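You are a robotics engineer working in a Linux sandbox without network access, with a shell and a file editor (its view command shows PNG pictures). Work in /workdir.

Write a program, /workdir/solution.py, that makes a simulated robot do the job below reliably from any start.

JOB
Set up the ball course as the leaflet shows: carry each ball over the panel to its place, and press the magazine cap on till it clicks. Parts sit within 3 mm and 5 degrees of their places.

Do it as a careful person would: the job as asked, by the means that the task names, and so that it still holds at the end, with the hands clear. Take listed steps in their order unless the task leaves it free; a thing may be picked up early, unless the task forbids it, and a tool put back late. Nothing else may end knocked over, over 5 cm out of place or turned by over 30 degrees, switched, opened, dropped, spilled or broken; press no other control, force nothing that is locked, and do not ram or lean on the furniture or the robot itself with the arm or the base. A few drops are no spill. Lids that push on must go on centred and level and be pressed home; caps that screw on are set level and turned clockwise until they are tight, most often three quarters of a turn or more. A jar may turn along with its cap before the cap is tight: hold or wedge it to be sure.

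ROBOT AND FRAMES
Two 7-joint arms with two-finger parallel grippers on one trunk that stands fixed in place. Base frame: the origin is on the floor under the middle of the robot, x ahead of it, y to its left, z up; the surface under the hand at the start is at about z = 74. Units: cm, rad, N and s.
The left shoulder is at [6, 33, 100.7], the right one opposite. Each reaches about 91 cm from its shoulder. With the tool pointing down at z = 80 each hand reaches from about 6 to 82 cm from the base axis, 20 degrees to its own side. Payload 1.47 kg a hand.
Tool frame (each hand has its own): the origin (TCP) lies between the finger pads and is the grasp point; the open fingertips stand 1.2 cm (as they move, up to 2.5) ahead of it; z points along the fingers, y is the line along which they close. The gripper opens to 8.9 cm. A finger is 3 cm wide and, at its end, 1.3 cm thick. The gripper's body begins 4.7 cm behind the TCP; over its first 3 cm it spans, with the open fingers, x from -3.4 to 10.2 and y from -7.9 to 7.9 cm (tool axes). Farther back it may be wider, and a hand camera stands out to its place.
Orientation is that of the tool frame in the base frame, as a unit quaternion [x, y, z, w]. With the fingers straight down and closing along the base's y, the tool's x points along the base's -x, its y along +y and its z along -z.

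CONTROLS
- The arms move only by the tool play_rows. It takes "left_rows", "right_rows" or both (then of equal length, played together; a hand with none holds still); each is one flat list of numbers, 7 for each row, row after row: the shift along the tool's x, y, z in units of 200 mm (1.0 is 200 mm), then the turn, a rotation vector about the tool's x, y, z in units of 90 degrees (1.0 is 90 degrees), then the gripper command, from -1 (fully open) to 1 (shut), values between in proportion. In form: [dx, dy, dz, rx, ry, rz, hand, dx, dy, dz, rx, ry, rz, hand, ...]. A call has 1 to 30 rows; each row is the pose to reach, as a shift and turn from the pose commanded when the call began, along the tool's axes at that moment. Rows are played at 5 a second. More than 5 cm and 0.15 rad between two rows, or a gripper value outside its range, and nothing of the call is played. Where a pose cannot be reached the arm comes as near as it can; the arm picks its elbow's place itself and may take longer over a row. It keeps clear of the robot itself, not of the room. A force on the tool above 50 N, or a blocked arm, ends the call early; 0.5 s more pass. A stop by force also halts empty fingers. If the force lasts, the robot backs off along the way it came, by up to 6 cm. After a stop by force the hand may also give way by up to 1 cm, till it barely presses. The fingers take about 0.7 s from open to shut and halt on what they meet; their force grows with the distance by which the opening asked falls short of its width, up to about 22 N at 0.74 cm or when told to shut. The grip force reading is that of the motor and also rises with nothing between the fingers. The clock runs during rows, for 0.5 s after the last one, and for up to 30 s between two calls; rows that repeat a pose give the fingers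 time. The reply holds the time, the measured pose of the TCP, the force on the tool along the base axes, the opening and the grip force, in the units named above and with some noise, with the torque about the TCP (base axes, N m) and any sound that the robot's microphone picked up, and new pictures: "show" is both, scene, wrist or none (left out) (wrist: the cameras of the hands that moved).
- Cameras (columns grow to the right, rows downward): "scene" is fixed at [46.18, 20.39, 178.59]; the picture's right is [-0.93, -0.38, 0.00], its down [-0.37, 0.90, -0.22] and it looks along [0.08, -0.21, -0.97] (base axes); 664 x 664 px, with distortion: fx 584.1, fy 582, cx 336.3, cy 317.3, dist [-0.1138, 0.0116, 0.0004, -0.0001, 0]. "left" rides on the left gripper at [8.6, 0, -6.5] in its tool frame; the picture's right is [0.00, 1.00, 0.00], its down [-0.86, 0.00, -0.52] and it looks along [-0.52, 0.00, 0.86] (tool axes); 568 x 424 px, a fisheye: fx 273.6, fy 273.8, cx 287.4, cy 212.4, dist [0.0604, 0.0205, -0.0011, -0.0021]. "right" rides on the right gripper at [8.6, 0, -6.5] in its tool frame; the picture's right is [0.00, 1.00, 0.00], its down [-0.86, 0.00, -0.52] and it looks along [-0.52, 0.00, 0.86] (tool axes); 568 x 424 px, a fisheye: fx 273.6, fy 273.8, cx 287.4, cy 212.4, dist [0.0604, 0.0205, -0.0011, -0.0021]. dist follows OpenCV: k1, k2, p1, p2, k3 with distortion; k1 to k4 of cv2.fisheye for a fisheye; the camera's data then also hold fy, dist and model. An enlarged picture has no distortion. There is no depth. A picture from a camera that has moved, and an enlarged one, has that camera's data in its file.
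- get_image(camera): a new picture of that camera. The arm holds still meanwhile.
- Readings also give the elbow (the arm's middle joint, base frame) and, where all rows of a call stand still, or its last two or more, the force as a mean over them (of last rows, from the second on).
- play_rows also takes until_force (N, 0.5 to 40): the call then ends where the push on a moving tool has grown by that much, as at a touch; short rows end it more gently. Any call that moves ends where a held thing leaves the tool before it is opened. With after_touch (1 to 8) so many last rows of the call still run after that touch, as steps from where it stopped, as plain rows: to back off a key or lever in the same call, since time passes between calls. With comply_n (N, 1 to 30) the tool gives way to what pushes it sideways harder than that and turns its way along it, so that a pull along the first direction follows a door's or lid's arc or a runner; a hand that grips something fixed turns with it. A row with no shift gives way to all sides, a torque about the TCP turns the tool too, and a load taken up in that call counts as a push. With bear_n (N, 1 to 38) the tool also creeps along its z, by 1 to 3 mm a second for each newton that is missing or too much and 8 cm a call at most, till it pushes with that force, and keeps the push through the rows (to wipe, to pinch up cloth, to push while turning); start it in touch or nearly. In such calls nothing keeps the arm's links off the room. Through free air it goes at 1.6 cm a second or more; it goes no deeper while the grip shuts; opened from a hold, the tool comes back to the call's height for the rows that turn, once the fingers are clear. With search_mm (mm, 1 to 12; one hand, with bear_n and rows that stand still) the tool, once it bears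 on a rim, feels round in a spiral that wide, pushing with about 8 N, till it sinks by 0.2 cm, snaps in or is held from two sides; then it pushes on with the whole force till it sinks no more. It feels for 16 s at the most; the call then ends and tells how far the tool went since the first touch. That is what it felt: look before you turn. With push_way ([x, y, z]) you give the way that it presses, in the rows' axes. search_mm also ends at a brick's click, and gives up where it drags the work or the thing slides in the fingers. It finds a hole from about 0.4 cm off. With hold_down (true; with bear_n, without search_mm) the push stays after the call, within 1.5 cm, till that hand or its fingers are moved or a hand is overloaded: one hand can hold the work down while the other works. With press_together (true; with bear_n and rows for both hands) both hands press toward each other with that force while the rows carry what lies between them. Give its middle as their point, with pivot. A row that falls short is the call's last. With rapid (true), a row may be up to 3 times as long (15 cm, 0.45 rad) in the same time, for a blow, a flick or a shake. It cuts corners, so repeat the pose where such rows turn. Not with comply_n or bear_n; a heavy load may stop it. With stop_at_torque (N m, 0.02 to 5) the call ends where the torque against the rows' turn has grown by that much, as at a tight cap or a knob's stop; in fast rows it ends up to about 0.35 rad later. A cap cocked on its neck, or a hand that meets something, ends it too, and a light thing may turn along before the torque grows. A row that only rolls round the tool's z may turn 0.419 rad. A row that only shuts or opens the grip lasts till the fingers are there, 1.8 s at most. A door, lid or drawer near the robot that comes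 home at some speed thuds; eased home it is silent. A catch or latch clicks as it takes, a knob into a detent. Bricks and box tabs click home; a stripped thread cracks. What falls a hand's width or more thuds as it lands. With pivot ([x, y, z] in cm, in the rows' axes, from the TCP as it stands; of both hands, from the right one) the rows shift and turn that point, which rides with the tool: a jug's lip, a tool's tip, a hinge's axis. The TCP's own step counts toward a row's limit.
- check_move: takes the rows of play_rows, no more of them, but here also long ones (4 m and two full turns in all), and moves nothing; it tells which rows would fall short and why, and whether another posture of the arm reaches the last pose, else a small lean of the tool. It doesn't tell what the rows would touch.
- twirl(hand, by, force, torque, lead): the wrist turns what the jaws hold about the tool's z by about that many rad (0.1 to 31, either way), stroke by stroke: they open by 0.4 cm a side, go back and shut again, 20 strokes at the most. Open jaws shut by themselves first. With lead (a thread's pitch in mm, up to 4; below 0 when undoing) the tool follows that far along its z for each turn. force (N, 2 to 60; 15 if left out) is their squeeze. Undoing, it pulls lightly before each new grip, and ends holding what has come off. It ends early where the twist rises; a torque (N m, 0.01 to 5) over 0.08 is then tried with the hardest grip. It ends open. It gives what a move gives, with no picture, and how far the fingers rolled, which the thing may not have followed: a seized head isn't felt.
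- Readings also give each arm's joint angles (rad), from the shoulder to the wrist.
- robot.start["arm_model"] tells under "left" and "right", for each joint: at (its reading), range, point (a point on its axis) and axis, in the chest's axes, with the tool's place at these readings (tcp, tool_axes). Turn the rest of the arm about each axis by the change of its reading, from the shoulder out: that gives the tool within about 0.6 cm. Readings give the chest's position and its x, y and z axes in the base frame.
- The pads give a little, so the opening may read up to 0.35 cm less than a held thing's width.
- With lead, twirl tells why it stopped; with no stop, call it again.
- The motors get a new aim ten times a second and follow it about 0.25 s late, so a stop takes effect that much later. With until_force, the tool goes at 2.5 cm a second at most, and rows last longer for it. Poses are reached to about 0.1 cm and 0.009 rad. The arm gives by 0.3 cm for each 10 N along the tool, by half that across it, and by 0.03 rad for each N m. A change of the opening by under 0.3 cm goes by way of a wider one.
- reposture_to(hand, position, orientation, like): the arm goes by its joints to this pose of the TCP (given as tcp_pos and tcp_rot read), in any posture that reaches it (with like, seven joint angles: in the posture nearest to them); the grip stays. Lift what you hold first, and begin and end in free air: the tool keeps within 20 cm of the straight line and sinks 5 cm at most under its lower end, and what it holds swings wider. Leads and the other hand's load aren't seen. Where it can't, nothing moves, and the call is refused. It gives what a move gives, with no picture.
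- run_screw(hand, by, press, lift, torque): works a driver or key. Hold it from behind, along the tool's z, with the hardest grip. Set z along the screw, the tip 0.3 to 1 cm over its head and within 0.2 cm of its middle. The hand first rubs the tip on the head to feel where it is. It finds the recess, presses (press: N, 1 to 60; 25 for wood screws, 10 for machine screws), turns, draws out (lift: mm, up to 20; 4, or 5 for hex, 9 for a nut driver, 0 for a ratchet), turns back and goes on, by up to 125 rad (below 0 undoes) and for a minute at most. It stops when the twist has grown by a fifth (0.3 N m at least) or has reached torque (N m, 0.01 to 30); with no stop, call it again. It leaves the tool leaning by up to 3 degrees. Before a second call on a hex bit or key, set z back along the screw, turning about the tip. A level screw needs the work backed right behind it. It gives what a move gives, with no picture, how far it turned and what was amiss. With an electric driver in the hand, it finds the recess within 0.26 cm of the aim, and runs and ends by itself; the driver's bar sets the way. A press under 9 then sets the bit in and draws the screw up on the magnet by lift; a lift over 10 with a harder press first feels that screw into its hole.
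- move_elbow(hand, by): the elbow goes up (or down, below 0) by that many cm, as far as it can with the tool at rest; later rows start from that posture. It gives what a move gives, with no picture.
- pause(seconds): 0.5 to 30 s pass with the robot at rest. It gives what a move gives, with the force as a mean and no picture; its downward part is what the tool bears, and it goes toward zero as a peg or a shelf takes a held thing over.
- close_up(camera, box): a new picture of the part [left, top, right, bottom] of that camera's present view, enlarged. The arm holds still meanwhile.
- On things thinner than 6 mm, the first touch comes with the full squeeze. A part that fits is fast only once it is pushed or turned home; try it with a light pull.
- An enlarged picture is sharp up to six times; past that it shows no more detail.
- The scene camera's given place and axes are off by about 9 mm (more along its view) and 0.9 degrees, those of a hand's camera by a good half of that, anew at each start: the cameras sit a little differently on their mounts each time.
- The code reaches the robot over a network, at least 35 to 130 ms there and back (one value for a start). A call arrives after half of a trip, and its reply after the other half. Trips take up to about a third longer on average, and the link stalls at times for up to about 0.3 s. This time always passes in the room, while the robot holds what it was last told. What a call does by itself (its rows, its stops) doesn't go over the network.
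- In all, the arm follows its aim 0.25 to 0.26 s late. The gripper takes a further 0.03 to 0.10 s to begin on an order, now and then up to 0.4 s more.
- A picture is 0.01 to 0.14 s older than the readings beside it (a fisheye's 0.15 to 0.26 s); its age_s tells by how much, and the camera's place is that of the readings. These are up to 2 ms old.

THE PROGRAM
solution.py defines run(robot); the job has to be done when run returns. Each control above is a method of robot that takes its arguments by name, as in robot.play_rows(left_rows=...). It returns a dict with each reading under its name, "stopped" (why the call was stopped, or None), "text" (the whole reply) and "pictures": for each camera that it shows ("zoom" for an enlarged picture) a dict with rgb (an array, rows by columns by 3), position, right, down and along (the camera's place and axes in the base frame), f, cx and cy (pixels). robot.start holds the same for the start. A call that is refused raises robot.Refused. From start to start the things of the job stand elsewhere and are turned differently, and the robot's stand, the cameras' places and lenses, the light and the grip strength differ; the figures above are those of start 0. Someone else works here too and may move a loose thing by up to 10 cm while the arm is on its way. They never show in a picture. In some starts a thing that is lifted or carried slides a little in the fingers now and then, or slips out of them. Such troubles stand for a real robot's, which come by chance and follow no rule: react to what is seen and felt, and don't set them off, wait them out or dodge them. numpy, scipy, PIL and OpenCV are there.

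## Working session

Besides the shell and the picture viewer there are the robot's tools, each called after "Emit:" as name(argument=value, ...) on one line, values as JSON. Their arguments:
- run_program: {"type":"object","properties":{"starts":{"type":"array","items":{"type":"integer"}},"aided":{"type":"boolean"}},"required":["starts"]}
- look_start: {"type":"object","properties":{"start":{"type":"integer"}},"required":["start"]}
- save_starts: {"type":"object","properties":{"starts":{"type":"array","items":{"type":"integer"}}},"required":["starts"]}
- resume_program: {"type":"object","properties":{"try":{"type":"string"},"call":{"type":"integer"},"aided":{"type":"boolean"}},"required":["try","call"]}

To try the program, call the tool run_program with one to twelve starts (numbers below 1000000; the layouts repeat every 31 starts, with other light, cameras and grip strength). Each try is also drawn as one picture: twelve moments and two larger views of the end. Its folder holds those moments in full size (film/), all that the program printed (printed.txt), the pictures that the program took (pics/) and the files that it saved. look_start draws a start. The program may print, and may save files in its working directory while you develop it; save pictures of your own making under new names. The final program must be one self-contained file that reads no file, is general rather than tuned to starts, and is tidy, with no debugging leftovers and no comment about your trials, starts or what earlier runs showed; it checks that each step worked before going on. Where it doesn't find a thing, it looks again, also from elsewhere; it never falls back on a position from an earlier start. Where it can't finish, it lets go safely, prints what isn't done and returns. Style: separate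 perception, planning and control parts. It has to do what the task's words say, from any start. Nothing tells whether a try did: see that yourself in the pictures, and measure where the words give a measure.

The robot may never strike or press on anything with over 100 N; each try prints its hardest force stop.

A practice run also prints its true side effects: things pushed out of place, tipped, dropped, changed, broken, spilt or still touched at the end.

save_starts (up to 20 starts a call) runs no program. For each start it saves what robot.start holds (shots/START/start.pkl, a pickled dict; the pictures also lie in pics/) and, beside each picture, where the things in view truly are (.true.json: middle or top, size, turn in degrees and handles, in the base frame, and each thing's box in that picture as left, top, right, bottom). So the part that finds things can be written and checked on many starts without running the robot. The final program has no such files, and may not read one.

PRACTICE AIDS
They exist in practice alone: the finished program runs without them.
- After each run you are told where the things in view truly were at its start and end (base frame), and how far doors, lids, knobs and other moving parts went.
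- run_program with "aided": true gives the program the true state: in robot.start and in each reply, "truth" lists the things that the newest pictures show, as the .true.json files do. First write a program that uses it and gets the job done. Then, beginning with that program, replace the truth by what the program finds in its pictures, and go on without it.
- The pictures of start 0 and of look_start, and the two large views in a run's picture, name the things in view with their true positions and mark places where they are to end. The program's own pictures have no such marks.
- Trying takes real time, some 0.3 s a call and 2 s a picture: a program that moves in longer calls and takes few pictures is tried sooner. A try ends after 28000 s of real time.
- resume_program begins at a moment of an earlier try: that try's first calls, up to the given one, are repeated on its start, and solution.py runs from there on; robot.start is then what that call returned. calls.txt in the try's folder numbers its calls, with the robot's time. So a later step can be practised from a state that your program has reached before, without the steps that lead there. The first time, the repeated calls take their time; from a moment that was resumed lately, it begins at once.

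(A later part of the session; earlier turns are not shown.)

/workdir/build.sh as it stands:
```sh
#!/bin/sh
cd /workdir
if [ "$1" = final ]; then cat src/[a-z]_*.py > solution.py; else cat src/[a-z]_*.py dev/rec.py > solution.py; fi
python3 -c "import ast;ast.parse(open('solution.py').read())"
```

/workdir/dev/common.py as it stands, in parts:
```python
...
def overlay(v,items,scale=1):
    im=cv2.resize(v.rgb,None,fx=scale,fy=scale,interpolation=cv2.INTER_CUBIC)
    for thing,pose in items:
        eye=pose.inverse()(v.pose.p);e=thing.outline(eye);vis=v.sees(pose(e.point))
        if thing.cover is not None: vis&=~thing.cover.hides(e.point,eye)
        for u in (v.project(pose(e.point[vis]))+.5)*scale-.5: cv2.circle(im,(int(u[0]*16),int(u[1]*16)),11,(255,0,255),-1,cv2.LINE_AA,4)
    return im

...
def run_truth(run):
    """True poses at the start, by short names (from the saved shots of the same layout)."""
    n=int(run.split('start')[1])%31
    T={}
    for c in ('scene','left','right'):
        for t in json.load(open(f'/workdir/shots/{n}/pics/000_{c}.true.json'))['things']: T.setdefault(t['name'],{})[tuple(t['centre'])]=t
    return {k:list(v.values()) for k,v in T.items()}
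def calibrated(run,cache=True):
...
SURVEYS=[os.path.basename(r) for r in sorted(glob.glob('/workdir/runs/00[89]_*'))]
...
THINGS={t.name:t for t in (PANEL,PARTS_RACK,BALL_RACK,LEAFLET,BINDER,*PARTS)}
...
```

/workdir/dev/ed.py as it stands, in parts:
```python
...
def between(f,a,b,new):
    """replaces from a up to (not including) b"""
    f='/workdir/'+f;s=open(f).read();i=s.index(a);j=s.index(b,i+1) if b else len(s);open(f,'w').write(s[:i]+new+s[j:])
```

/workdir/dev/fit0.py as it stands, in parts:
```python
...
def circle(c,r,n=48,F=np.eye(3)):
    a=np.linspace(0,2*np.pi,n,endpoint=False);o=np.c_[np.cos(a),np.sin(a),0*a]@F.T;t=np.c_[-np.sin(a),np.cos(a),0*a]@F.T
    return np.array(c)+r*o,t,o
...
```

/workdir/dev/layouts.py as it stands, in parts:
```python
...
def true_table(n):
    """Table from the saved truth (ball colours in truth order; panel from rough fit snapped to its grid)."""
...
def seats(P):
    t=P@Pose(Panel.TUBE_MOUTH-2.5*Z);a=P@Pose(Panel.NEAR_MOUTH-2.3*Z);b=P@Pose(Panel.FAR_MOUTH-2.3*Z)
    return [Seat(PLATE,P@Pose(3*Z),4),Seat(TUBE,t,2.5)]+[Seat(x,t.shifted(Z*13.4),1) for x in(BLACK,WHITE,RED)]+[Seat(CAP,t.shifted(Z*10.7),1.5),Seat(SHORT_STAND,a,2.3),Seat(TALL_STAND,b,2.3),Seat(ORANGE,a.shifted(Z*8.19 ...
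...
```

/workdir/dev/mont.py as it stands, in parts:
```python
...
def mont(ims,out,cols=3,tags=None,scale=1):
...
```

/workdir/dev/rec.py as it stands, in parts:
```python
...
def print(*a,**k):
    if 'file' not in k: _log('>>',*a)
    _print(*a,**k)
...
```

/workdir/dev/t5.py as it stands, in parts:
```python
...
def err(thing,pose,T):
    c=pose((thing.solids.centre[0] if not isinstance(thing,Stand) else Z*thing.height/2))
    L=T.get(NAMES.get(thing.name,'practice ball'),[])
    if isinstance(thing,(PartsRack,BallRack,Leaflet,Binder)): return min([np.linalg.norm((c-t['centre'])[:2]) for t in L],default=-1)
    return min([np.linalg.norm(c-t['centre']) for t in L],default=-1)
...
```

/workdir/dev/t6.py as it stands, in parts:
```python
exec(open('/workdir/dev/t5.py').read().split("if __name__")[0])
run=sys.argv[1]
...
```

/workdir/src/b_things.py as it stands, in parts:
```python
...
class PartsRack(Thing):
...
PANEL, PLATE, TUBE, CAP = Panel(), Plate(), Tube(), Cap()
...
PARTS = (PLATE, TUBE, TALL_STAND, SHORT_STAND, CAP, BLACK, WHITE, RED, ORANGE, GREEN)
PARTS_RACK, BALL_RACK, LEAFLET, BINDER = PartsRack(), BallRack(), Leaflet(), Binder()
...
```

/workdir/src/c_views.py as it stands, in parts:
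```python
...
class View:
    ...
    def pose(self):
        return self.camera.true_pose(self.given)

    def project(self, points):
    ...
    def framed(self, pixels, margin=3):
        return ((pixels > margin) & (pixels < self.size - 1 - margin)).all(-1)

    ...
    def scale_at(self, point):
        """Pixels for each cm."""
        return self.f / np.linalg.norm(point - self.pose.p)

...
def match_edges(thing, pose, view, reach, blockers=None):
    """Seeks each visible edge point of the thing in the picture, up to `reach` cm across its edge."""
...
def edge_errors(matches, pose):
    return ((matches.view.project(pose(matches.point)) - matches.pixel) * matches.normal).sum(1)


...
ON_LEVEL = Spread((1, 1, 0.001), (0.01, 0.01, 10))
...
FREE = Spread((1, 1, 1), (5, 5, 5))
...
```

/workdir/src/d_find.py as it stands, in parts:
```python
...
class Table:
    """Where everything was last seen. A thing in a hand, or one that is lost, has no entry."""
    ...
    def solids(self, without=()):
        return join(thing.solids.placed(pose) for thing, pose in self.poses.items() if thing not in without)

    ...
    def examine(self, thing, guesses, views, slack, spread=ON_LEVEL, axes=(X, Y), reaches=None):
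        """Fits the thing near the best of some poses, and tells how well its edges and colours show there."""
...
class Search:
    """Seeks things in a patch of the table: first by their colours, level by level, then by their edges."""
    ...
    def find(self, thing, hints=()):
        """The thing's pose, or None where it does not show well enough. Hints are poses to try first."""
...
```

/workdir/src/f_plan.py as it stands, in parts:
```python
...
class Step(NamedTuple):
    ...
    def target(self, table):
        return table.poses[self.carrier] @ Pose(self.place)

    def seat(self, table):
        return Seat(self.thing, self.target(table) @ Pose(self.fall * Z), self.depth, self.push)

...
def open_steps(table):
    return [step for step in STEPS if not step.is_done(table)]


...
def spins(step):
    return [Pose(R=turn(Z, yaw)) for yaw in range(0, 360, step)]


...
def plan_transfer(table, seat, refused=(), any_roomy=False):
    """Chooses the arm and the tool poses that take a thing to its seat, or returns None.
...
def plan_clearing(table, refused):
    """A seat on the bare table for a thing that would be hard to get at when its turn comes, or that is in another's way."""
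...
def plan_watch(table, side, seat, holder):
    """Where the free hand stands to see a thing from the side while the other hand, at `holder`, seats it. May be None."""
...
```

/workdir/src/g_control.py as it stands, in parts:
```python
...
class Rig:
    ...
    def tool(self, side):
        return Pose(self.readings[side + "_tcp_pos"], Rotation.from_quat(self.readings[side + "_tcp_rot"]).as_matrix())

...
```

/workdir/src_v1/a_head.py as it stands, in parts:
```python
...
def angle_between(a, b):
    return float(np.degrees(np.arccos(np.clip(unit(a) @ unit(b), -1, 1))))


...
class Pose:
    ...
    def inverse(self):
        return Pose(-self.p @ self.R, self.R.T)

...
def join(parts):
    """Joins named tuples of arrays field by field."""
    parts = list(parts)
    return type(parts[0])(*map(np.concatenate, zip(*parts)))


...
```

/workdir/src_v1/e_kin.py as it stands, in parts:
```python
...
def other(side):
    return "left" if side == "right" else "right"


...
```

```bash
cd /workdir && cat dev/rec.py dev/common.py dev/layouts.py dev/t5.py dev/ed.py dev/showrec.py dev/replay.py; ls runs | tail -30
```

```text
# ---- development recorder ----
import pickle, time
np.set_printoptions(suppress=True,precision=2,linewidth=200)
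class _Rec:
    def __init__(s, robot):
        s.r = robot; s.start = robot.start; s.Refused = robot.Refused; s.f = open('rec.pkl', 'wb'); s.n = 0; s.clock=0
        pickle.dump(dict(robot.start), s.f)
    def __getattr__(s, name):
        def call(**k):
            try: out = getattr(s.r, name)(**k)
            except s.Refused as e:
                pickle.dump((name, k, {'refused': str(e)}), s.f); s.f.flush(); raise
            s.n += 1; s.clock=out.get('clock',s.clock)
            if out.get('heard') or out.get('stopped'): _log('   call',name,out.get('heard'),(out.get('stopped') or '')[:90])
            _truth(name,out)
            pickle.dump((name, k, dict(out)), s.f); s.f.flush()
            return out
        return call
_J=[None];_T={}
_NAMES={PLATE:'hurdle plate',TUBE:'magazine tube',CAP:'magazine cap',SHORT_STAND:'short ball stand',TALL_STAND:'tall ball stand'}
def _mid(th): lo,hi=th.solids.bounds();return (lo+hi)/2
def _true(th,near,out=None):
    L=[t for t in (out or _T.get('last',{})).get('truth',[]) if t['name']==_NAMES.get(th,'practice ball')]
    return min(L,key=lambda t:np.linalg.norm(t['centre']-near)) if L else None
def _truth(name,out):
    if 'truth' not in out: return
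    _T['last']=out
    h=_J[0] and _J[0].handler
    if not h or h.thing is None or _J[0].rig.asked_opening[h.side]>0 or h.side+'_tcp_pos' not in out:
        if not h or h.thing is None: _T.pop('g',None)
        return
    tool=Pose(out[h.side+'_tcp_pos'],Rotation.from_quat(out[h.side+'_tcp_rot']).as_matrix())
    t=_true(h.thing,(tool@h.grip)(_mid(h.thing)),out)
    if t is None: return
    g=tool.inverse()(t['centre']);old=_T.setdefault('g',h.grip(_mid(h.thing)))
    if np.linalg.norm(g-old)>0.16:
        _log('   TRUE slide',h.thing,((g-old)*10).round(1),'tilt',t['tilt'],'at',t['centre'],'open',out[h.side+'_opening']);_T['g']=g
def _terr(th,pose):
    t=_true(th,pose(_mid(th))) if th in PARTS else None
    return ' TERR %s t%s'%(((pose(_mid(th))-t['centre'])*10).round(1),t['tilt']) if t else ''
_R=[None];_LOG=[None]
def _log(*a):
    if _LOG[0] is None: _LOG[0]=open('dev.log','w')
    print('%3d %3d'%(_R[0].n,_R[0].clock),*a,file=_LOG[0]);_LOG[0].flush()
def _pe(a,b): return '%s %s'%(((a.p-b.p)*10).round(1),(rotvec(a.R@b.R.T)*1000).round())
def _wrap(owner,name,fmt):
    f=owner[name] if isinstance(owner,dict) else getattr(owner,name)
    def g(*a,**k):
        out=f(*a,**k);t=fmt(out,*a,**k)
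        if t: _log(t)
        return out
    owner.__setitem__(name,g) if isinstance(owner,dict) else setattr(owner,name,g)
_wrap(Table,'examine',lambda o,self,th,gs,vs,*a,**k:'   ex %s %dv%s %.2f %.2f %s at %s'%(th,len(vs),'' if vs[0].plain else 'z',o.edges,o.colours,_pe(o.pose,gs[0]),o.pose.p)+_terr(th,o.pose))
_wrap(globals(),'plan_transfer',lambda o,tab,seat,*a,**k:not k and 'PLAN %s '%seat.thing+('%s %.1f gap %.2f %s %s'%(o.side,o.cost,o.pick.gap,stance_of(o.side,o.pick.tool).round(),stance_of(o.side,o.place.tool).round()) if o else 'NONE'))
_wrap(Lookout,'measure_grip',lambda o,self,side,th,g:'  grip %s %s open %.2f'%(o.p,_pe(o,g),self.rig.opening(side)))
_wrap(Table,'colour_of',lambda o,self,v,pts:'  peek %s %s'%(o,dict((c,round(float(x),2)) for c,x in zip(COLOURS,colours_at([v],self.panel,pts).mean(0)) if x>.05)))
_wrap(globals(),'plan_watch',lambda o,tab,side,*a:'  watch %s'%(o and stance_of(side,o).round()))
_wrap(globals(),'plan_clearing',lambda o,*a:o and 'CLEAR %s %s'%(o.thing,o.pose.p))
_wrap(Handler,'height_over',lambda o,self,seat:'  over %s F %s'%(((self.rig.tool(self.side)(self.grip.p)-seat.pose.p)*10).round(1),self.rig.force(self.side)))
_wrap(Lookout,'check_around',lambda o,*a:o and 'MOVED %s'%o)
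_ji=Job.__init__
def _jinit(self,r): _ji(self,r);_J[0]=self
Job.__init__=_jinit
import sys
_S=[None]
def _state(o,self,camera,picture):
    j=_J[0]
    if j is None or j.table is None: return
    if _S[0] is None: _S[0]=open('state.pkl','wb')
    f=sys._getframe();callers=[]
    while f: callers.append(f.f_code.co_name);f=f.f_back
    h=j.handler;P=lambda p:None if p is None else (p.p,p.R)
    pickle.dump(dict(n=_R[0].n,camera=camera,callers=callers[2:12],tool=P(o.tool),opening=o.opening,
        cams={n:(P(c.fault),np.mean(c.offsets,0) if c.offsets else None,c.table_colour) for n,c in self.cameras.items()},
        poses={t.name:P(p) for t,p in j.table.poses.items()},
        tools={s:(P(self.tool(s)),self.opening(s)) for s in SIDES},
        held=h and h.thing and (h.side,h.thing.name,P(h.grip))),_S[0]);_S[0].flush()
_wrap(Rig,'view',_state)
_print=print
def print(*a,**k):
    if 'file' not in k: _log('>>',*a)
    _print(*a,**k)
_run = run
def run(robot):
    t = time.time(); c = time.process_time();_R[0]=_Rec(robot)
    try: _run(_R[0])
    finally: print('real %.0f cpu %.0f' % (time.time() - t, time.process_time() - c))
import pickle,time,json,sys,glob,os
for f in sorted(glob.glob('/workdir/src/[a-f]_*.py')): exec(compile(open(f).read(),f,'exec'))
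sys.path.insert(0,'/workdir/dev');from mont import mont
np.set_printoptions(suppress=True,precision=2,linewidth=200)
def loadlog(run):
    cams={n:Camera(n) for n in('scene','left','right')};V=[]
    for e in pickle.load(open(f'/workdir/runs/{run}/log.pkl','rb')):
        if 'pic' not in e: continue
        v=View(e['pic'],cams[e['cam']],None if e['tool'] is None else Pose(*e['tool']),e['opening']);v.tag=e['tag'];v.entry=e;V.append(v)
    return cams,V
def truth(start):
    T={}
    for c in ('scene','left','right'):
        for t in json.load(open(f'/workdir/shots/{start%31}/pics/000_{c}.true.json'))['things']: T[(t['name'],tuple(t['centre']))]=t
    return list(T.values())
def overlay(v,items,scale=1):
    im=cv2.resize(v.rgb,None,fx=scale,fy=scale,interpolation=cv2.INTER_CUBIC)
    for thing,pose in items:
        eye=pose.inverse()(v.pose.p);e=thing.outline(eye);vis=v.sees(pose(e.point))
        if thing.cover is not None: vis&=~thing.cover.hides(e.point,eye)
        for u in (v.project(pose(e.point[vis]))+.5)*scale-.5: cv2.circle(im,(int(u[0]*16),int(u[1]*16)),11,(255,0,255),-1,cv2.LINE_AA,4)
    return im

import re
BALLS=('black','white','red','green','orange')
def run_truth(run):
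    """True poses at the start, by short names (from the saved shots of the same layout)."""
    n=int(run.split('start')[1])%31
    T={}
    for c in ('scene','left','right'):
        for t in json.load(open(f'/workdir/shots/{n}/pics/000_{c}.true.json'))['things']: T.setdefault(t['name'],{})[tuple(t['centre'])]=t
    return {k:list(v.values()) for k,v in T.items()}
def calibrated(run,cache=True):
    cams,V=loadlog(run)
    f=f'/workdir/runs/{run}/cal.pkl'
    if cache and os.path.exists(f):
        p,R,F=pickle.load(open(f,'rb'))
        for n,c in cams.items(): c.fault=Pose(*F[n])
        return Pose(p,R),V
    g=rough_panel(V[:3])[0]
    pose,ok=calibrate([v for v in V[3:] if v.tag[:4] in('wide','clos','zoom','scen')][:13],g)
    pickle.dump((pose.p,pose.R,{n:(c.fault.p,c.fault.R) for n,c in cams.items()}),open(f,'wb'))
    print(run,'calibrated',pose.p,round(azimuth(pose.R[:,0]),2),len(ok))
    return pose,V
SURVEYS=[os.path.basename(r) for r in sorted(glob.glob('/workdir/runs/00[89]_*'))]
def loadrec(run):
    f=open(glob.glob(f'/workdir/runs/{run}*/rec.pkl')[0] if not os.path.exists(run) else run,'rb');start=pickle.load(f);L=[]
    while True:
        try: L.append(pickle.load(f))
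        except Exception: return start,L
def recpics(L):
    return [(i,k,p) for i,(n,a,r) in enumerate(L) for k,p in (r.get('pictures') or {}).items()]

THINGS={t.name:t for t in (PANEL,PARTS_RACK,BALL_RACK,LEAFLET,BINDER,*PARTS)}
TNAMES={PLATE:'hurdle plate',TUBE:'magazine tube',CAP:'magazine cap',SHORT_STAND:'short ball stand',TALL_STAND:'tall ball stand'}
def mid(th): lo,hi=th.solids.bounds();return (lo+hi)/2
class Case:
    def __init__(s,run,d,reply):
        s.run,s.d,s.n,s.callers,s.truth,s.reply=run,d,d['n'],d['callers'],reply.get('truth',[]),reply
        s.table=Table(Pose(*d['poses']['panel']),{THINGS[k]:Pose(*v) for k,v in d['poses'].items()})
        s.side,s.thing,s.grip=(d['held'][0],THINGS[d['held'][1]],Pose(*d['held'][2])) if d['held'] else (None,)*3
    @cached_property
    def view(s):
        d=s.d;cam=Camera(d['camera']);fault,off,col=d['cams'][d['camera']];cam.fault=Pose(*fault);cam.table_colour=col
        v=View(list(s.reply['pictures'].values())[0],cam,d['tool'] and Pose(*d['tool']),d['opening'],[p.placed(Pose(*t)) for k,(t,o) in d['tools'].items() if k!=d['camera'] for p in (HAND_BODY,fingers(o))])
        if off is not None: cam.offsets=[off]
        return v
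    def true(s,th,near):
        L=[t for t in s.truth if t['name']==TNAMES.get(th,'practice ball')]
        return min(L,key=lambda t:np.linalg.norm(t['centre']-near)) if L else None
    def terr(s,th,pose,near=None):
        t=s.true(th,pose(mid(th)) if near is None else near);return (pose(mid(th))-t['centre'])*10 if t else np.full(3,np.nan)
def cases(run,caller=None):
    run=os.path.basename(glob.glob(f'/workdir/runs/{run}*')[0]) if not os.path.exists(f'/workdir/runs/{run}') else run
    start,L=loadrec(f'/workdir/runs/{run}/rec.pkl');L=[l for l in L if 'refused' not in l[2]];f=open(f'/workdir/runs/{run}/state.pkl','rb');out=[]
    while True:
        try: d=pickle.load(f)
        except Exception: return out
        if caller is None or caller in d['callers']: out.append(Case(run,d,L[d['n']-1][2]))
def runs(pat): return [os.path.basename(r) for r in sorted(glob.glob('/workdir/runs/'+pat))]
exec(open('/workdir/dev/common.py').read())
def true_table(n):
    """Table from the saved truth (ball colours in truth order; panel from rough fit snapped to its grid)."""
    st=pickle.load(open(f'/workdir/shots/{n}/start.pkl','rb'))
    T=run_truth(f'x_start{n}')
    f=f'/workdir/shots/{n}/panel.npy'
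    if not os.path.exists(f):
        V=[View(p,Camera(k)) for k,p in st['pictures'].items()]
        g=rough_panel(V)[0];c=max((panel_in_view(v,g) for v in V),key=lambda t:t[1])[0].p
        np.save(f,[round((c[0]-.5)/5)*5+.5,round(c[1]/5)*5,74])
    tab=Table(Pose(np.load(f)))
    def put(thing,t,h):
        R=turn(Z,t['yaw'])
        if t['tilt']: R=turn(Z,{0:-5,15:None,27:None}.get(n) or 0)@turn(Y,t['tilt'])
        tab.poses[thing]=Pose(np.array(t['centre'])-R[:,2]*h,R)
    for thing,name,h in((PLATE,'hurdle plate',4.25),(TUBE,'magazine tube',6.1),(TALL_STAND,'tall ball stand',5.4),(SHORT_STAND,'short ball stand',3.4),(CAP,'magazine cap',.9),(PARTS_RACK,'parts rack',1.3),(BALL_RACK,'ball rack',.5)):
        if name in T: put(thing,T[name][0],h)
    for thing,t in zip((BLACK,WHITE,RED,GREEN,ORANGE),T.get('practice ball',[])): put(thing,t,0)
    tab.poses[BINDER]=tab.panel@Pose((22.3,-57.3,0))
    return tab
def seats(P):
    t=P@Pose(Panel.TUBE_MOUTH-2.5*Z);a=P@Pose(Panel.NEAR_MOUTH-2.3*Z);b=P@Pose(Panel.FAR_MOUTH-2.3*Z)
    return [Seat(PLATE,P@Pose(3*Z),4),Seat(TUBE,t,2.5)]+[Seat(x,t.shifted(Z*13.4),1) for x in(BLACK,WHITE,RED)]+[Seat(CAP,t.shifted(Z*10.7),1.5),Seat(SHORT_STAND,a,2.3),Seat(TALL_STAND,b,2.3),Seat(ORANGE,a.shifted(Z*8.19),.5),Seat(GREEN,b.shifted(Z*12.19),.5)]
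if __name__=='__main__':
  for n in range(int(sys.argv[1]),int(sys.argv[2])):
    tab=true_table(n);out=[];t0=time.time()
    for s in seats(tab.panel):
        if s.thing not in tab.poses: out.append('-');continue
        p=plan_transfer(tab,s)
        if not p: out.append(s.thing.name[:4]+' NONE')
        else: out.append('%s %s%.0f %d,%d'%(s.thing.name[:2],p.side[0],p.cost,angle_between(p.pick.tool.axis,-Z),angle_between(p.place.tool.axis,-Z)))
        tab.poses[s.thing]=s.pose
        if s.thing in(BLACK,WHITE,RED): del tab.poses[s.thing]
    print(n,tab.panel.p[:2],'%.0fs'%(time.time()-t0),'|'.join(out))
exec(open('/workdir/dev/common.py').read())
NAMES={'hurdle plate':'hurdle plate','tube':'magazine tube','tall stand':'tall ball stand','short stand':'short ball stand','cap':'magazine cap','parts rack':'parts rack','ball rack':'ball rack','binder':'ring binder','leaflet':'leaflet'}
def err(thing,pose,T):
    c=pose((thing.solids.centre[0] if not isinstance(thing,Stand) else Z*thing.height/2))
    L=T.get(NAMES.get(thing.name,'practice ball'),[])
    if isinstance(thing,(PartsRack,BallRack,Leaflet,Binder)): return min([np.linalg.norm((c-t['centre'])[:2]) for t in L],default=-1)
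    return min([np.linalg.norm(c-t['centre']) for t in L],default=-1)
if __name__=='__main__':
  for run in SURVEYS[int(sys.argv[1]):int(sys.argv[2])]:
    P,V=calibrated(run);T=run_truth(run);t=time.time()
    W=[v for v in V[3:] if 'zoom' not in v.tag];tab=Table(P)
    S=Search(tab,W,P.p[:2]+[8,-8],(42,62));out=[]
    for thing in (LEAFLET,BINDER,BALL_RACK,PLATE,PARTS_RACK)+PARTS[1:]:
        hints=[tab.poses[PLATE]@Pose((7*s,0,-.8),turn(Z,90+90*s)) for s in(-1,1)] if thing is PARTS_RACK else []
        s=S.find(thing,hints)
        if not s: out.append(f'{thing.name}: NONE');continue
        e=err(thing,s.pose,T)
        out.append('%s %d/%d%s'%(thing.name[:4],s.edges*100,s.colours*100,' E%.2f'%e if e>.2 and thing is not LEAFLET else ''))
        tab.poses[thing]=s.pose
    print(run[9:],'%.0fs'%(time.time()-t),'|'.join(out),(tab.poses[LEAFLET].p-P.p)[:2],round(azimuth(tab.poses[LEAFLET].R[:,0])),(tab.poses[BINDER].p-P.p)[:2])
    if len(sys.argv)>3:
        print(rotvec(fit(LEAFLET,tab.poses[LEAFLET],W,(1,1,.01,.01,10,5),(2,1,.5,.3,.2))[0].R)*57.3)
  mont([overlay(v,list(tab.poses.items())[1:],1.5) for v in W[:4]],'v/a.png',2)
def sub(f,a,b):
    f='/workdir/'+f;s=open(f).read();assert a in s,(f,a);open(f,'w').write(s.replace(a,b,1))
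def between(f,a,b,new):
    """replaces from a up to (not including) b"""
    f='/workdir/'+f;s=open(f).read();i=s.index(a);j=s.index(b,i+1) if b else len(s);open(f,'w').write(s[:i]+new+s[j:])
"""showrec.py run i j k ... : montage of the pictures of those calls (1-based numbers as in dev.log)"""
from common import *
run=sys.argv[1];start,L=loadrec(run)
ims=[]
for a in sys.argv[2:]:
    n,k,r=L[int(a)-1]
    for cam,p in (r.get('pictures') or {}).items():
        im=p['rgb'].copy();cv2.putText(im,f'{a} {cam}',(5,20),0,0.7,(255,0,255),2);ims.append(im)
print([i.shape for i in ims])
mont(ims,'/workdir/v/a.png',3,None,0.8)
"""replay.py run: runs that try's own code on its recorded replies, with the present recorder (writes state.pkl)"""
import sys,os,pickle,shutil,tempfile
run='/workdir/runs/'+sys.argv[1]
f=open(run+'/rec.pkl','rb');start=pickle.load(f)
class R:
    class Refused(Exception): pass
    def __getattr__(s,name):
        def call(**k):
            n,a,r=pickle.load(f);assert n==name,(n,name)
            return r
        return call
r=R();r.start=start
code=open(run+'/solution.py').read().split('# ---- development recorder')[0]+open('/workdir/dev/rec.py').read()
d=tempfile.mkdtemp();os.chdir(d);G={};exec(compile(code,'x','exec'),G);G['run'](r)
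shutil.copy('state.pkl',run);shutil.rmtree(d)
005_start0
006_start0
007_start5
008_start31
008_start36
008_start44
008_start48
009_start62
009_start63
009_start64
009_start65
009_start66
009_start67
009_start68
009_start69
009_start70
009_start71
009_start72
010_start102
011_start102
012_start93
012_start94
013_start100
013_start101
013_start93
013_start94
013_start95
013_start96
013_start98
013_start99
```

```bash
cd /workdir/dev && python3 - <<'E'
from ed import *
between('dev/layouts.py','def seats(P):',None,'''def dry(n,verbose=False):
    tab=true_table(n);out=[];t0=time.process_time();tc=0;clear=0
    while steps:=[s for s in open_steps(tab) if s.thing in tab.poses]:
        t1=time.process_time()
        while clear<4 and (seat:=plan_clearing(tab,[])):
            clear+=1;out.append('CLEAR %s'%seat.thing.name[:4]);tab.poses[seat.thing]=seat.pose
        tc+=time.process_time()-t1
        s=steps[0];seat=s.seat(tab);p=plan_transfer(tab,seat)
        if not p: out.append(s.thing.name[:4]+' NONE')
        else:
            w='' 
            if not isinstance(s.thing,Ball):
                t2=Table(tab.panel,{k:v for k,v in tab.poses.items() if k is not s.thing})
                w=plan_watch(t2,other(p.side),seat,p.place.tool);w='w' if w else 'X'
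            out.append('%s %s%.0f %d,%d %.1f%s'%(s.thing.name[:2],p.side[0],p.cost,angle_between(p.pick.tool.axis,-Z),angle_between(p.place.tool.axis,-Z),p.pick.gap,w))
        tab.poses[s.thing]=s.target(tab)
    print(n,tab.panel.p[:2],'%.0f/%.0fs'%(tc,time.process_time()-t0),'|'.join(out),flush=True)
if __name__=='__main__':
  for n in range(int(sys.argv[1]),int(sys.argv[2])): dry(n)
''')
E
export OMP_NUM_THREADS=1 OPENBLAS_NUM_THREADS=1
(timeout 560 python3 layouts.py 0 16 > /tmp/l1.txt 2>&1 &) ; timeout 560 python3 layouts.py 16 31 > /tmp/l2.txt 2>&1; sleep 5; cat /tmp/l1.txt /tmp/l2.txt
```

```text
0 [65.5  0. ] 13/17s hu r1 9,9 2.0w|tu l0 0,0 2.0w|bl l1 0,0 2.0|wh r4 31,24 1.3|re l3 11,0 0.8|ca l2 23,23 1.8w|sh l3 2,80 0.8w|ta l2 29,29 2.0w|or r1 0,0 2.0|gr r1 0,5 2.0
1 [55.5 -5. ] 17/22s hu r0 0,0 2.0w|tu l1 14,14 2.0w|bl l1 0,0 2.0|wh r1 0,0 1.7|re r1 0,0 2.0|ca l1 5,5 1.7w|sh r1 20,21 2.0w|ta l1 14,14 2.0w|or r1 0,0 2.0|gr r2 0,0 0.8
2 [60.5  5. ] 15/19s hu l0 0,0 2.0w|tu l0 0,0 2.0w|bl r3 24,17 1.5|wh l2 0,0 0.7|re l2 5,0 1.7|ca l1 0,0 1.9w|sh r0 0,0 2.0w|ta l1 7,6 2.0w|or r1 0,0 2.0|gr r2 0,0 1.4
3 [55.5  5. ] 9/12s hu r0 0,0 2.0w|tu l0 0,0 2.0w|bl l1 11,0 2.0|wh l1 0,0 2.0|re r2 0,11 1.6|ca l1 0,0 1.9w|sh r0 0,0 2.0w|ta l0 0,0 2.0w|or r1 0,0 2.0|gr r1 0,0 1.4
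4 [65.5  0. ] 15/18s CLEAR oran|hu r1 9,9 2.0w|tu l1 20,21 2.0w|bl l2 0,0 0.8|wh l1 0,0 2.0|re r3 0,24 1.3|ca l1 0,0 1.9w|sh l1 14,14 2.0w|ta r0 7,6 2.0w|or r1 0,0 2.0|gr r1 0,5 2.0
5 [55.5 -5. ] 12/16s hu r0 0,0 2.0w|tu l0 0,0 2.0w|bl l1 0,0 2.0|wh r1 0,0 1.7|re r2 5,0 1.0|ca l1 5,5 1.8w|sh r0 0,0 2.0w|ta r0 0,0 1.8w|or r1 0,0 2.0|gr r1 0,0 2.0
6 [50.5  0. ] 10/14s hu r0 0,0 2.0w|tu l0 0,0 2.0w|bl r3 0,0 1.0|wh l1 0,0 2.0|re r1 0,0 2.0|ca l1 0,0 1.9w|sh l0 0,0 2.0w|ta l0 0,0 2.0w|or r1 0,0 2.0|gr r1 0,0 1.9
7 [55.5 -5. ] 15/20s hu r0 0,0 2.0w|tu r0 0,0 2.0w|bl l1 0,0 2.0|wh r2 0,0 1.1|re r1 0,0 2.0|ca l1 0,0 1.9w|sh r0 0,0 2.0w|ta l1 14,14 2.0w|or r3 24,0 0.9|gr r1 0,0 2.0
8 [55.5 -5. ] 18/22s hu r3 9,9 0.8w|tu l0 0,0 2.0w|bl r1 0,0 2.0|wh r1 0,0 1.4|re r1 0,0 2.0|ca l1 5,5 1.8w|sh r0 7,6 2.0w|ta r0 0,0 2.0w|or r1 0,0 2.0|gr r1 0,0 1.7
9 [55.5  0. ] 7/10s hu r0 0,0 2.0w|tu l0 0,0 2.0w|bl r1 0,5 2.0|wh r2 5,5 2.0|re l1 0,0 1.8|ca l1 0,0 1.9w|sh l0 0,0 2.0w|ta r0 0,0 2.0w|or r1 0,0 2.0|gr r1 0,0 2.0
10 [60.5  5. ] 82/90s hu l1 0,0 1.2w|tu l0 0,0 2.0w|bl r3 0,17 1.4|wh l1 0,0 1.7|re l1 0,0 1.6|ca l1 0,0 1.9w|sh r0 0,0 2.0w|ta r0 0,0 1.9w|or r1 0,0 1.4|gr r5 0,0 0.5
11 [65.5 10. ] 7/9s hu l0 0,0 2.0w|tu l0 0,0 2.0w|bl l1 5,0 2.0|wh r3 0,39 2.0|re l1 0,0 2.0|ca l1 0,0 1.9w|sh l0 0,0 2.0w|ta l1 14,14 2.0w|or r1 0,0 2.0|gr r2 11,17 2.0
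12 [60.5  0. ] 21/27s hu r0 0,0 2.0w|tu l0 0,0 2.0w|bl r3 0,11 0.9|wh l1 5,0 1.7|re l1 0,0 2.0|ca l2 24,23 1.8w|sh l0 0,0 2.0w|ta l2 14,14 1.1w|or r1 0,0 1.6|gr r3 0,0 0.7
13 [ 65.5 -10. ] 8/10s hu r0 0,0 2.0w|tu l1 21,20 2.0w|bl r2 11,11 2.0|wh r2 0,11 1.7|re r2 0,11 2.0|ca l1 11,11 1.8w|sh r1 14,14 2.0w|ta r0 0,0 2.0w|or r1 0,0 2.0|gr r1 0,0 2.0
14 [60.5  5. ] 22/25s CLEAR whit|hu l0 0,0 2.0w|tu l0 7,6 2.0w|bl l2 0,0 0.9|wh r2 0,17 2.0|re r2 0,17 2.0|ca l1 0,0 1.9w|sh l0 0,0 2.0w|ta r0 0,0 1.7w|or r1 0,0 2.0|gr r1 0,0 2.0
15 [65.5  5. ] 13/16s hu l0 0,0 2.0w|tu l2 29,29 2.0w|bl l2 11,0 1.7|wh l2 0,0 1.0|re r3 17,31 1.8|ca l1 0,0 1.9w|sh l4 2,80 0.5w|ta l1 20,20 2.0w|or r1 0,0 2.0|gr r1 0,11 1.9
16 [55.5  0. ] 23/33s hu r0 0,0 2.0w|tu l0 0,0 2.0w|bl l1 0,0 1.7|wh r3 0,5 0.8|re l2 17,0 1.8|ca r3 11,11 0.8w|sh l0 0,0 2.0w|ta l1 6,7 2.0w|or r1 0,0 2.0|gr r1 0,0 1.8
17 [45.5 15. ] 11/16s hu r0 0,0 2.0w|tu l0 0,0 2.0w|bl l3 0,0 0.7|wh l1 0,0 1.7|re l2 0,0 0.9|ca l1 0,0 1.9w|sh l0 0,0 2.0w|ta l0 0,0 2.0w|or l1 0,0 2.0|gr l1 0,0 1.8
18 [ 60.5 -10. ] 8/12s hu r0 0,0 2.0w|tu r1 14,14 2.0w|bl r1 0,0 1.8|wh l1 0,0 2.0|re r1 5,0 2.0|ca l1 0,0 1.9w|sh r0 0,0 2.0w|ta r1 7,7 1.9w|or r1 0,0 2.0|gr r1 0,0 2.0
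19 [55.5  5. ] 10/14s hu r0 0,0 2.0w|tu l0 0,0 2.0w|bl l1 0,0 1.9|wh l1 0,0 2.0|re r2 0,11 2.0|ca l1 0,0 1.9w|sh r0 0,0 2.0w|ta l0 0,0 2.0w|or l2 0,0 1.2|gr r1 0,0 2.0
20 [55.5  0. ] 36/42s hu r0 0,0 2.0w|tu l0 0,0 2.0w|bl r1 0,5 2.0|wh l1 0,0 2.0|re r2 0,5 1.3|ca l1 0,0 1.9w|sh l0 0,0 2.0w|ta r0 0,0 2.0w|or r2 17,0 1.3|gr r2 9,0 1.4
21 [60.5 10. ] 25/32s hu l0 0,0 2.0w|tu l2 29,29 2.0w|bl r3 0,24 1.7|wh l2 31,0 1.3|re l2 0,0 0.7|ca l3 7,7 0.6w|sh l0 7,6 1.9w|ta l0 7,6 2.0w|or l1 0,0 2.0|gr r1 5,5 2.0
22 [50.5  5. ] 54/64s hu r0 0,0 2.0w|tu l0 0,0 2.0w|bl l3 0,0 0.3|wh l3 0,0 0.9|re l1 0,0 2.0|ca l3 0,0 0.6w|sh l0 0,0 2.0w|ta l0 0,0 2.0w|or r1 0,0 2.0|gr r1 0,0 2.0
23 [65.5 10. ] 20/25s hu l0 0,0 2.0w|tu l0 0,0 2.0w|bl r4 0,39 1.3|wh l1 0,0 1.7|re l2 31,0 1.3|ca l1 0,0 1.9w|sh l0 0,0 2.0w|ta l1 14,14 1.4w|or l3 0,0 0.6|gr r2 0,17 2.0
24 [55.5  0. ] 12/20s hu r0 0,0 2.0w|tu l0 0,0 2.0w|bl r2 0,5 1.3|wh r1 0,5 1.8|re l1 0,0 2.0|ca l1 11,11 1.5w|sh l2 1,0 0.6w|ta r0 0,0 1.7w|or r1 0,0 2.0|gr r1 0,0 2.0
25 [65.5  0. ] 10/13s CLEAR cap|hu r1 9,9 2.0w|tu l0 0,0 2.0w|bl l3 11,0 0.9|wh r3 17,24 1.8|re l1 0,0 2.0|ca r2 24,24 1.8w|sh r0 0,0 2.0w|ta l2 29,29 2.0w|or r1 0,0 1.9|gr r1 0,5 2.0
26 [50.5 -5. ] 10/15s hu r0 0,0 2.0w|tu l0 0,0 2.0w|bl r3 0,0 0.9|wh l1 0,0 2.0|re r3 0,0 0.7|ca r1 0,0 1.9w|sh l0 0,0 2.0w|ta r0 0,0 2.0w|or r1 0,0 2.0|gr r1 0,0 1.5
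27 [55.5  5. ] 7/10s hu r0 0,0 2.0w|tu l0 0,0 2.0w|bl r2 0,11 2.0|wh r2 0,11 2.0|re l1 0,0 2.0|ca l1 0,0 1.9w|sh l2 6,70 1.4w|ta l0 0,0 2.0w|or r1 0,0 1.6|gr r1 0,0 2.0
28 [50.5 -5. ] 55/69s hu r0 0,0 2.0w|tu l0 0,0 2.0w|bl r5 17,0 0.5|wh r4 0,0 0.7|re r1 0,0 2.0|ca r3 15,15 1.0w|sh l0 0,0 2.0w|ta r0 0,0 2.0w|or r1 0,0 2.0|gr r3 31,0 1.3
29 [50.5  0. ] 22/29s hu l0 0,0 2.0w|tu l0 0,0 2.0w|bl r1 0,0 1.8|wh r5 31,0 0.9|re r1 0,0 2.0|ca l1 0,0 1.9w|sh l0 0,0 2.0w|ta r0 0,0 1.9w|or r1 0,0 2.0|gr r1 0,0 1.3
30 [65.5  5. ] 60/62s hu l0 0,0 2.0w|tu l0 0,0 2.0w|bl l3 24,0 0.6|wh r3 17,31 1.8|re l2 0,0 1.2|ca l1 0,0 1.9w|sh l0 7,7 2.0w|CLEAR gree|ta l1 21,20 1.7w|or r1 0,0 2.0|gr r1 0,11 2.0
```

```bash
cd /workdir/dev && python3 - <<'E'
from ed import *
between('dev/t5.py',"if __name__",None,'''if __name__=='__main__':
  for run in SURVEYS[int(sys.argv[1]):int(sys.argv[2])]:
    P,V=calibrated(run);T=run_truth(run);t=time.time()
    W=[v for v in V[3:] if 'zoom' not in v.tag];tab=Table(P)
    S=Search(tab,W,P.p[:2]+[8,-8],(42,62));out=[]
    for thing in (LEAFLET,BINDER,BALL_RACK,PLATE,PARTS_RACK)+PARTS[1:]:
        hints=[tab.poses[PLATE] @ spin @ PartsRack.SLOT.inverse() for spin in spins(180)] if thing is PARTS_RACK else []
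        p=S.find(thing,hints)
        if not p: out.append(f'{thing.name}: NONE');continue
        e=err(thing,p,T);s=tab.examine(thing,[p],W,0,FREE if thing in PARTS else ON_LEVEL)
        out.append('%s %d/%d%s'%(thing.name[:4],s.edges*100,s.colours*100,' E%.2f'%e if e>.2 and thing is not LEAFLET else ''))
        tab.poses[thing]=p
    print(run[9:],'%.0fs'%(time.time()-t),'|'.join(out),flush=True)
''')
E
export OMP_NUM_THREADS=1 OPENBLAS_NUM_THREADS=1
(timeout 560 python3 t5.py 0 8 > /tmp/l1.txt 2>&1 &) ; timeout 560 python3 t5.py 8 15 > /tmp/l2.txt 2>&1; sleep 25; cat /tmp/l1.txt /tmp/l2.txt; cd ..; ./build.sh
```

```text
31 22s leaf 77/71|bind 85/44|ball 72/99|hurd 81/93|part 59/59|tube 58/62|tall 88/85|shor 61/133|cap 76/99|blac 90/75|whit 93/80|red ball: NONE|oran 94/96|gree 65/99
36 16s leaf 77/64|bind 83/44|ball 75/93|hurd 74/82|part 64/38|tube 64/52|tall 75/59|shor 80/68|cap 72/98|blac 89/80|whit 87/72|red  69/96|oran 79/54|gree 49/97
44 20s leaf 73/64|bind 82/44|ball 72/93|hurd 77/90|part 64/43|tube 65/95|tall 78/92|shor 90/69|cap 71/98|blac 92/69|whit 85/83|red  82/98|oran 72/95|gree 65/88
48 21s leaf 72/71|bind 62/41|ball 61/96|hurd 66/99|part 54/56|tube 64/89|tall 74/90|shor 69/73|cap: NONE|blac 75/76|whit 87/82|red ball: NONE|oran 43/96|green ball: NONE
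62 25s leaf 77/71|bind 74/41|ball 74/98|hurd 75/84|part 55/56|tube 54/55|tall 79/82|shor 57/134|cap 69/100|blac 80/75|whit 87/60|red ball: NONE|oran 95/92|gree 45/99
63 17s leaf 72/66|bind 76/45|ball 69/90|hurd 77/73|part 62/52|tube 80/99|tall 79/105|shor 76/95|cap 75/95|blac 92/79|whit 91/82|red  60/60|oran 73/91|gree 51/97
64 19s leaf 75/67|bind 70/43|ball 72/88|hurd 71/74|part 61/45|tube 59/85|tall 80/101|shor 84/82|cap 80/100|blac 92/66|whit 74/69|red  77/89|oran 97/94|gree 73/93
65 20s leaf 74/71|bind 73/30 E0.35|ball 66/94|hurd 76/91|part 60/50|tube 68/98|tall 81/95|shor 78/44|cap 76/98|blac 70/81|whit 85/77|red  60/54|oran 66/88|gree 42/92
66 19s leaf 71/68|bind 78/43|ball 65/93|hurd 74/90|part 59/39|tube 62/87|tall 78/78|shor 81/74|cap 78/94|blac 76/80|whit 91/86|red  46/98|oran 69/63|gree 55/98
67 21s leaf 79/67|bind 78/41|ball 74/97|hurd 72/85|part 56/46|tube 55/45|tall 72/67|shor 73/65|cap 64/99|blac 85/76|whit 90/83|red  60/96|oran 74/75|gree 52/96
68 37s leaf 67/60|binder: NONE|ball rack: NONE|hurd 61/87|part 50/51|tube 51/65|tall 69/99|shor 59/83|cap: NONE|blac 61/68|whit 89/76|red ball: NONE|orange ball: NONE|green ball: NONE
69 18s leaf 69/63|bind 78/45|ball 71/93|hurd 73/91|part 60/43|tube 65/68|tall 79/89|shor 78/51|cap 64/96|blac 81/84|whit 62/72|red  70/56|oran 57/97|gree 46/97
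70 19s leaf 73/68|bind 71/42|ball 59/93|hurd 69/98|part 55/50|tube 67/78|tall 75/98|shor 69/34|cap 59/100|blac 81/80|whit 86/90|red  67/97|oran 50/62|gree 45/99
71 19s leaf 73/66|bind 65/38|ball 68/97|hurd 68/95|part 57/55|tube 61/65|tall 75/99|shor 72/112|cap 83/89|blac 79/24|whit 89/64|red  45/98|oran 60/96|gree 35/65
72 17s leaf 72/68|bind 77/44|ball 72/95|hurd 74/97|part 59/45|tube 75/97|tall 78/77|shor 81/51|cap 80/100|blac 92/61|whit 82/89|red  82/99 E0.21|orange ball: NONE|gree 60/72
```

```bash
cd /workdir/dev && cat > t13.py <<'E'
exec(open('/workdir/dev/t5.py').read().split("if __name__")[0])
run=[r for r in SURVEYS if r.endswith('start'+sys.argv[1])][0];want=THINGS[sys.argv[2]]
P,V=calibrated(run);T=run_truth(run)
W=[v for v in V[3:] if 'zoom' not in v.tag];tab=Table(P)
S=Search(tab,W,P.p[:2]+[8,-8],(42,62))
ex=Table.examine
def ex2(self,th,gs,vs,*a,**k):
    o=ex(self,th,gs,vs,*a,**k)
    if th is want: print('  ex',len(gs),gs[0].p,'->',o.pose.p,round(o.edges,2),round(o.colours,2),a,round(err(th,o.pose,T),2));last.append(o)
    return o
Table.examine=ex2;last=[]
for thing in (LEAFLET,BINDER,BALL_RACK,PLATE,PARTS_RACK)+PARTS[1:]:
    hints=[tab.poses[PLATE] @ spin @ PartsRack.SLOT.inverse() for spin in spins(180)] if thing is PARTS_RACK else []
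    p=S.find(thing,hints)
    if thing is want: break
    if p: tab.poses[thing]=p
b=max(last,key=lambda s:s.score).pose;ims=[]
for v in W:
    u=v.project(b(want.middle))
    if v.framed(u):
        h=int(max(25,1.2*want.solids.half.max()*v.scale_at(b.p)));k=150/h
        m=match_edges(want,b,v,.1,tab.solids(without=[want,TUBE]));e=edge_errors(m,b)
        im=overlay(v,[(want,b)],k);x,y=(u*k).astype(int);im=cv2.copyMakeBorder(im,150,150,150,150,0)
        for q in (m.pixel+.5)*k-.5+150: cv2.circle(im,(int(q[0]),int(q[1])),1,(255,255,0),-1)
        im=im[y:y+300,x:x+300].copy()
        cv2.putText(im,'%d/%d/%d'%((abs(e)<1).sum(),len(e),m.sought),(5,20),0,.6,(255,0,255),2);ims.append(im)
mont(ims,'/workdir/v/a.png',4,None,1)
E
python3 t13.py 31 'red ball'; python3 t13.py 68 'ball rack';  python3 t13.py 68 'green ball'
```

```text
  ex 1 [ 54.96 -17.48  75.9 ] -> [ 54.89 -17.18  75.9 ] 0.02 0.99 (2.42,) 0.02
  ex 3 [ 46.52 -28.47  74.  ] -> [ 46.48 -28.49  74.  ] 0.4 0.81 (2.42,) 0.02
  ex 3 [ 51.02 -27.97  74.  ] -> [ 49.02 -28.47  74.  ] 0.16 0.48 (2.42,) 2.52
  ex 3 [ 69.02 -59.97  74.  ] -> [ 68.72 -60.28  74.  ] 0.08 0.36 (2.42,) 38.78
  ex 3 [ 56.02 -27.97  74.  ] -> [ 51.99 -28.47  74.  ] 0.13 0.33 (2.42,) 5.49
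  ex 2 [ 32.52 -22.47  75.9 ] -> [ 32.52 -22.48  75.9 ] 0.37 0.8 (2.42,) 0.13
  ex 1 [ 32.52 -22.48  75.9 ] -> [ 32.46 -22.73  75.67] 0.23 0.77 (0, Spread(shift=(1, 1, 1), swing=(5, 5, 5), axes=array([[1., 0., 0.],
       [0., 1., 0.],
       [0., 0., 1.]]))) 0.27
```

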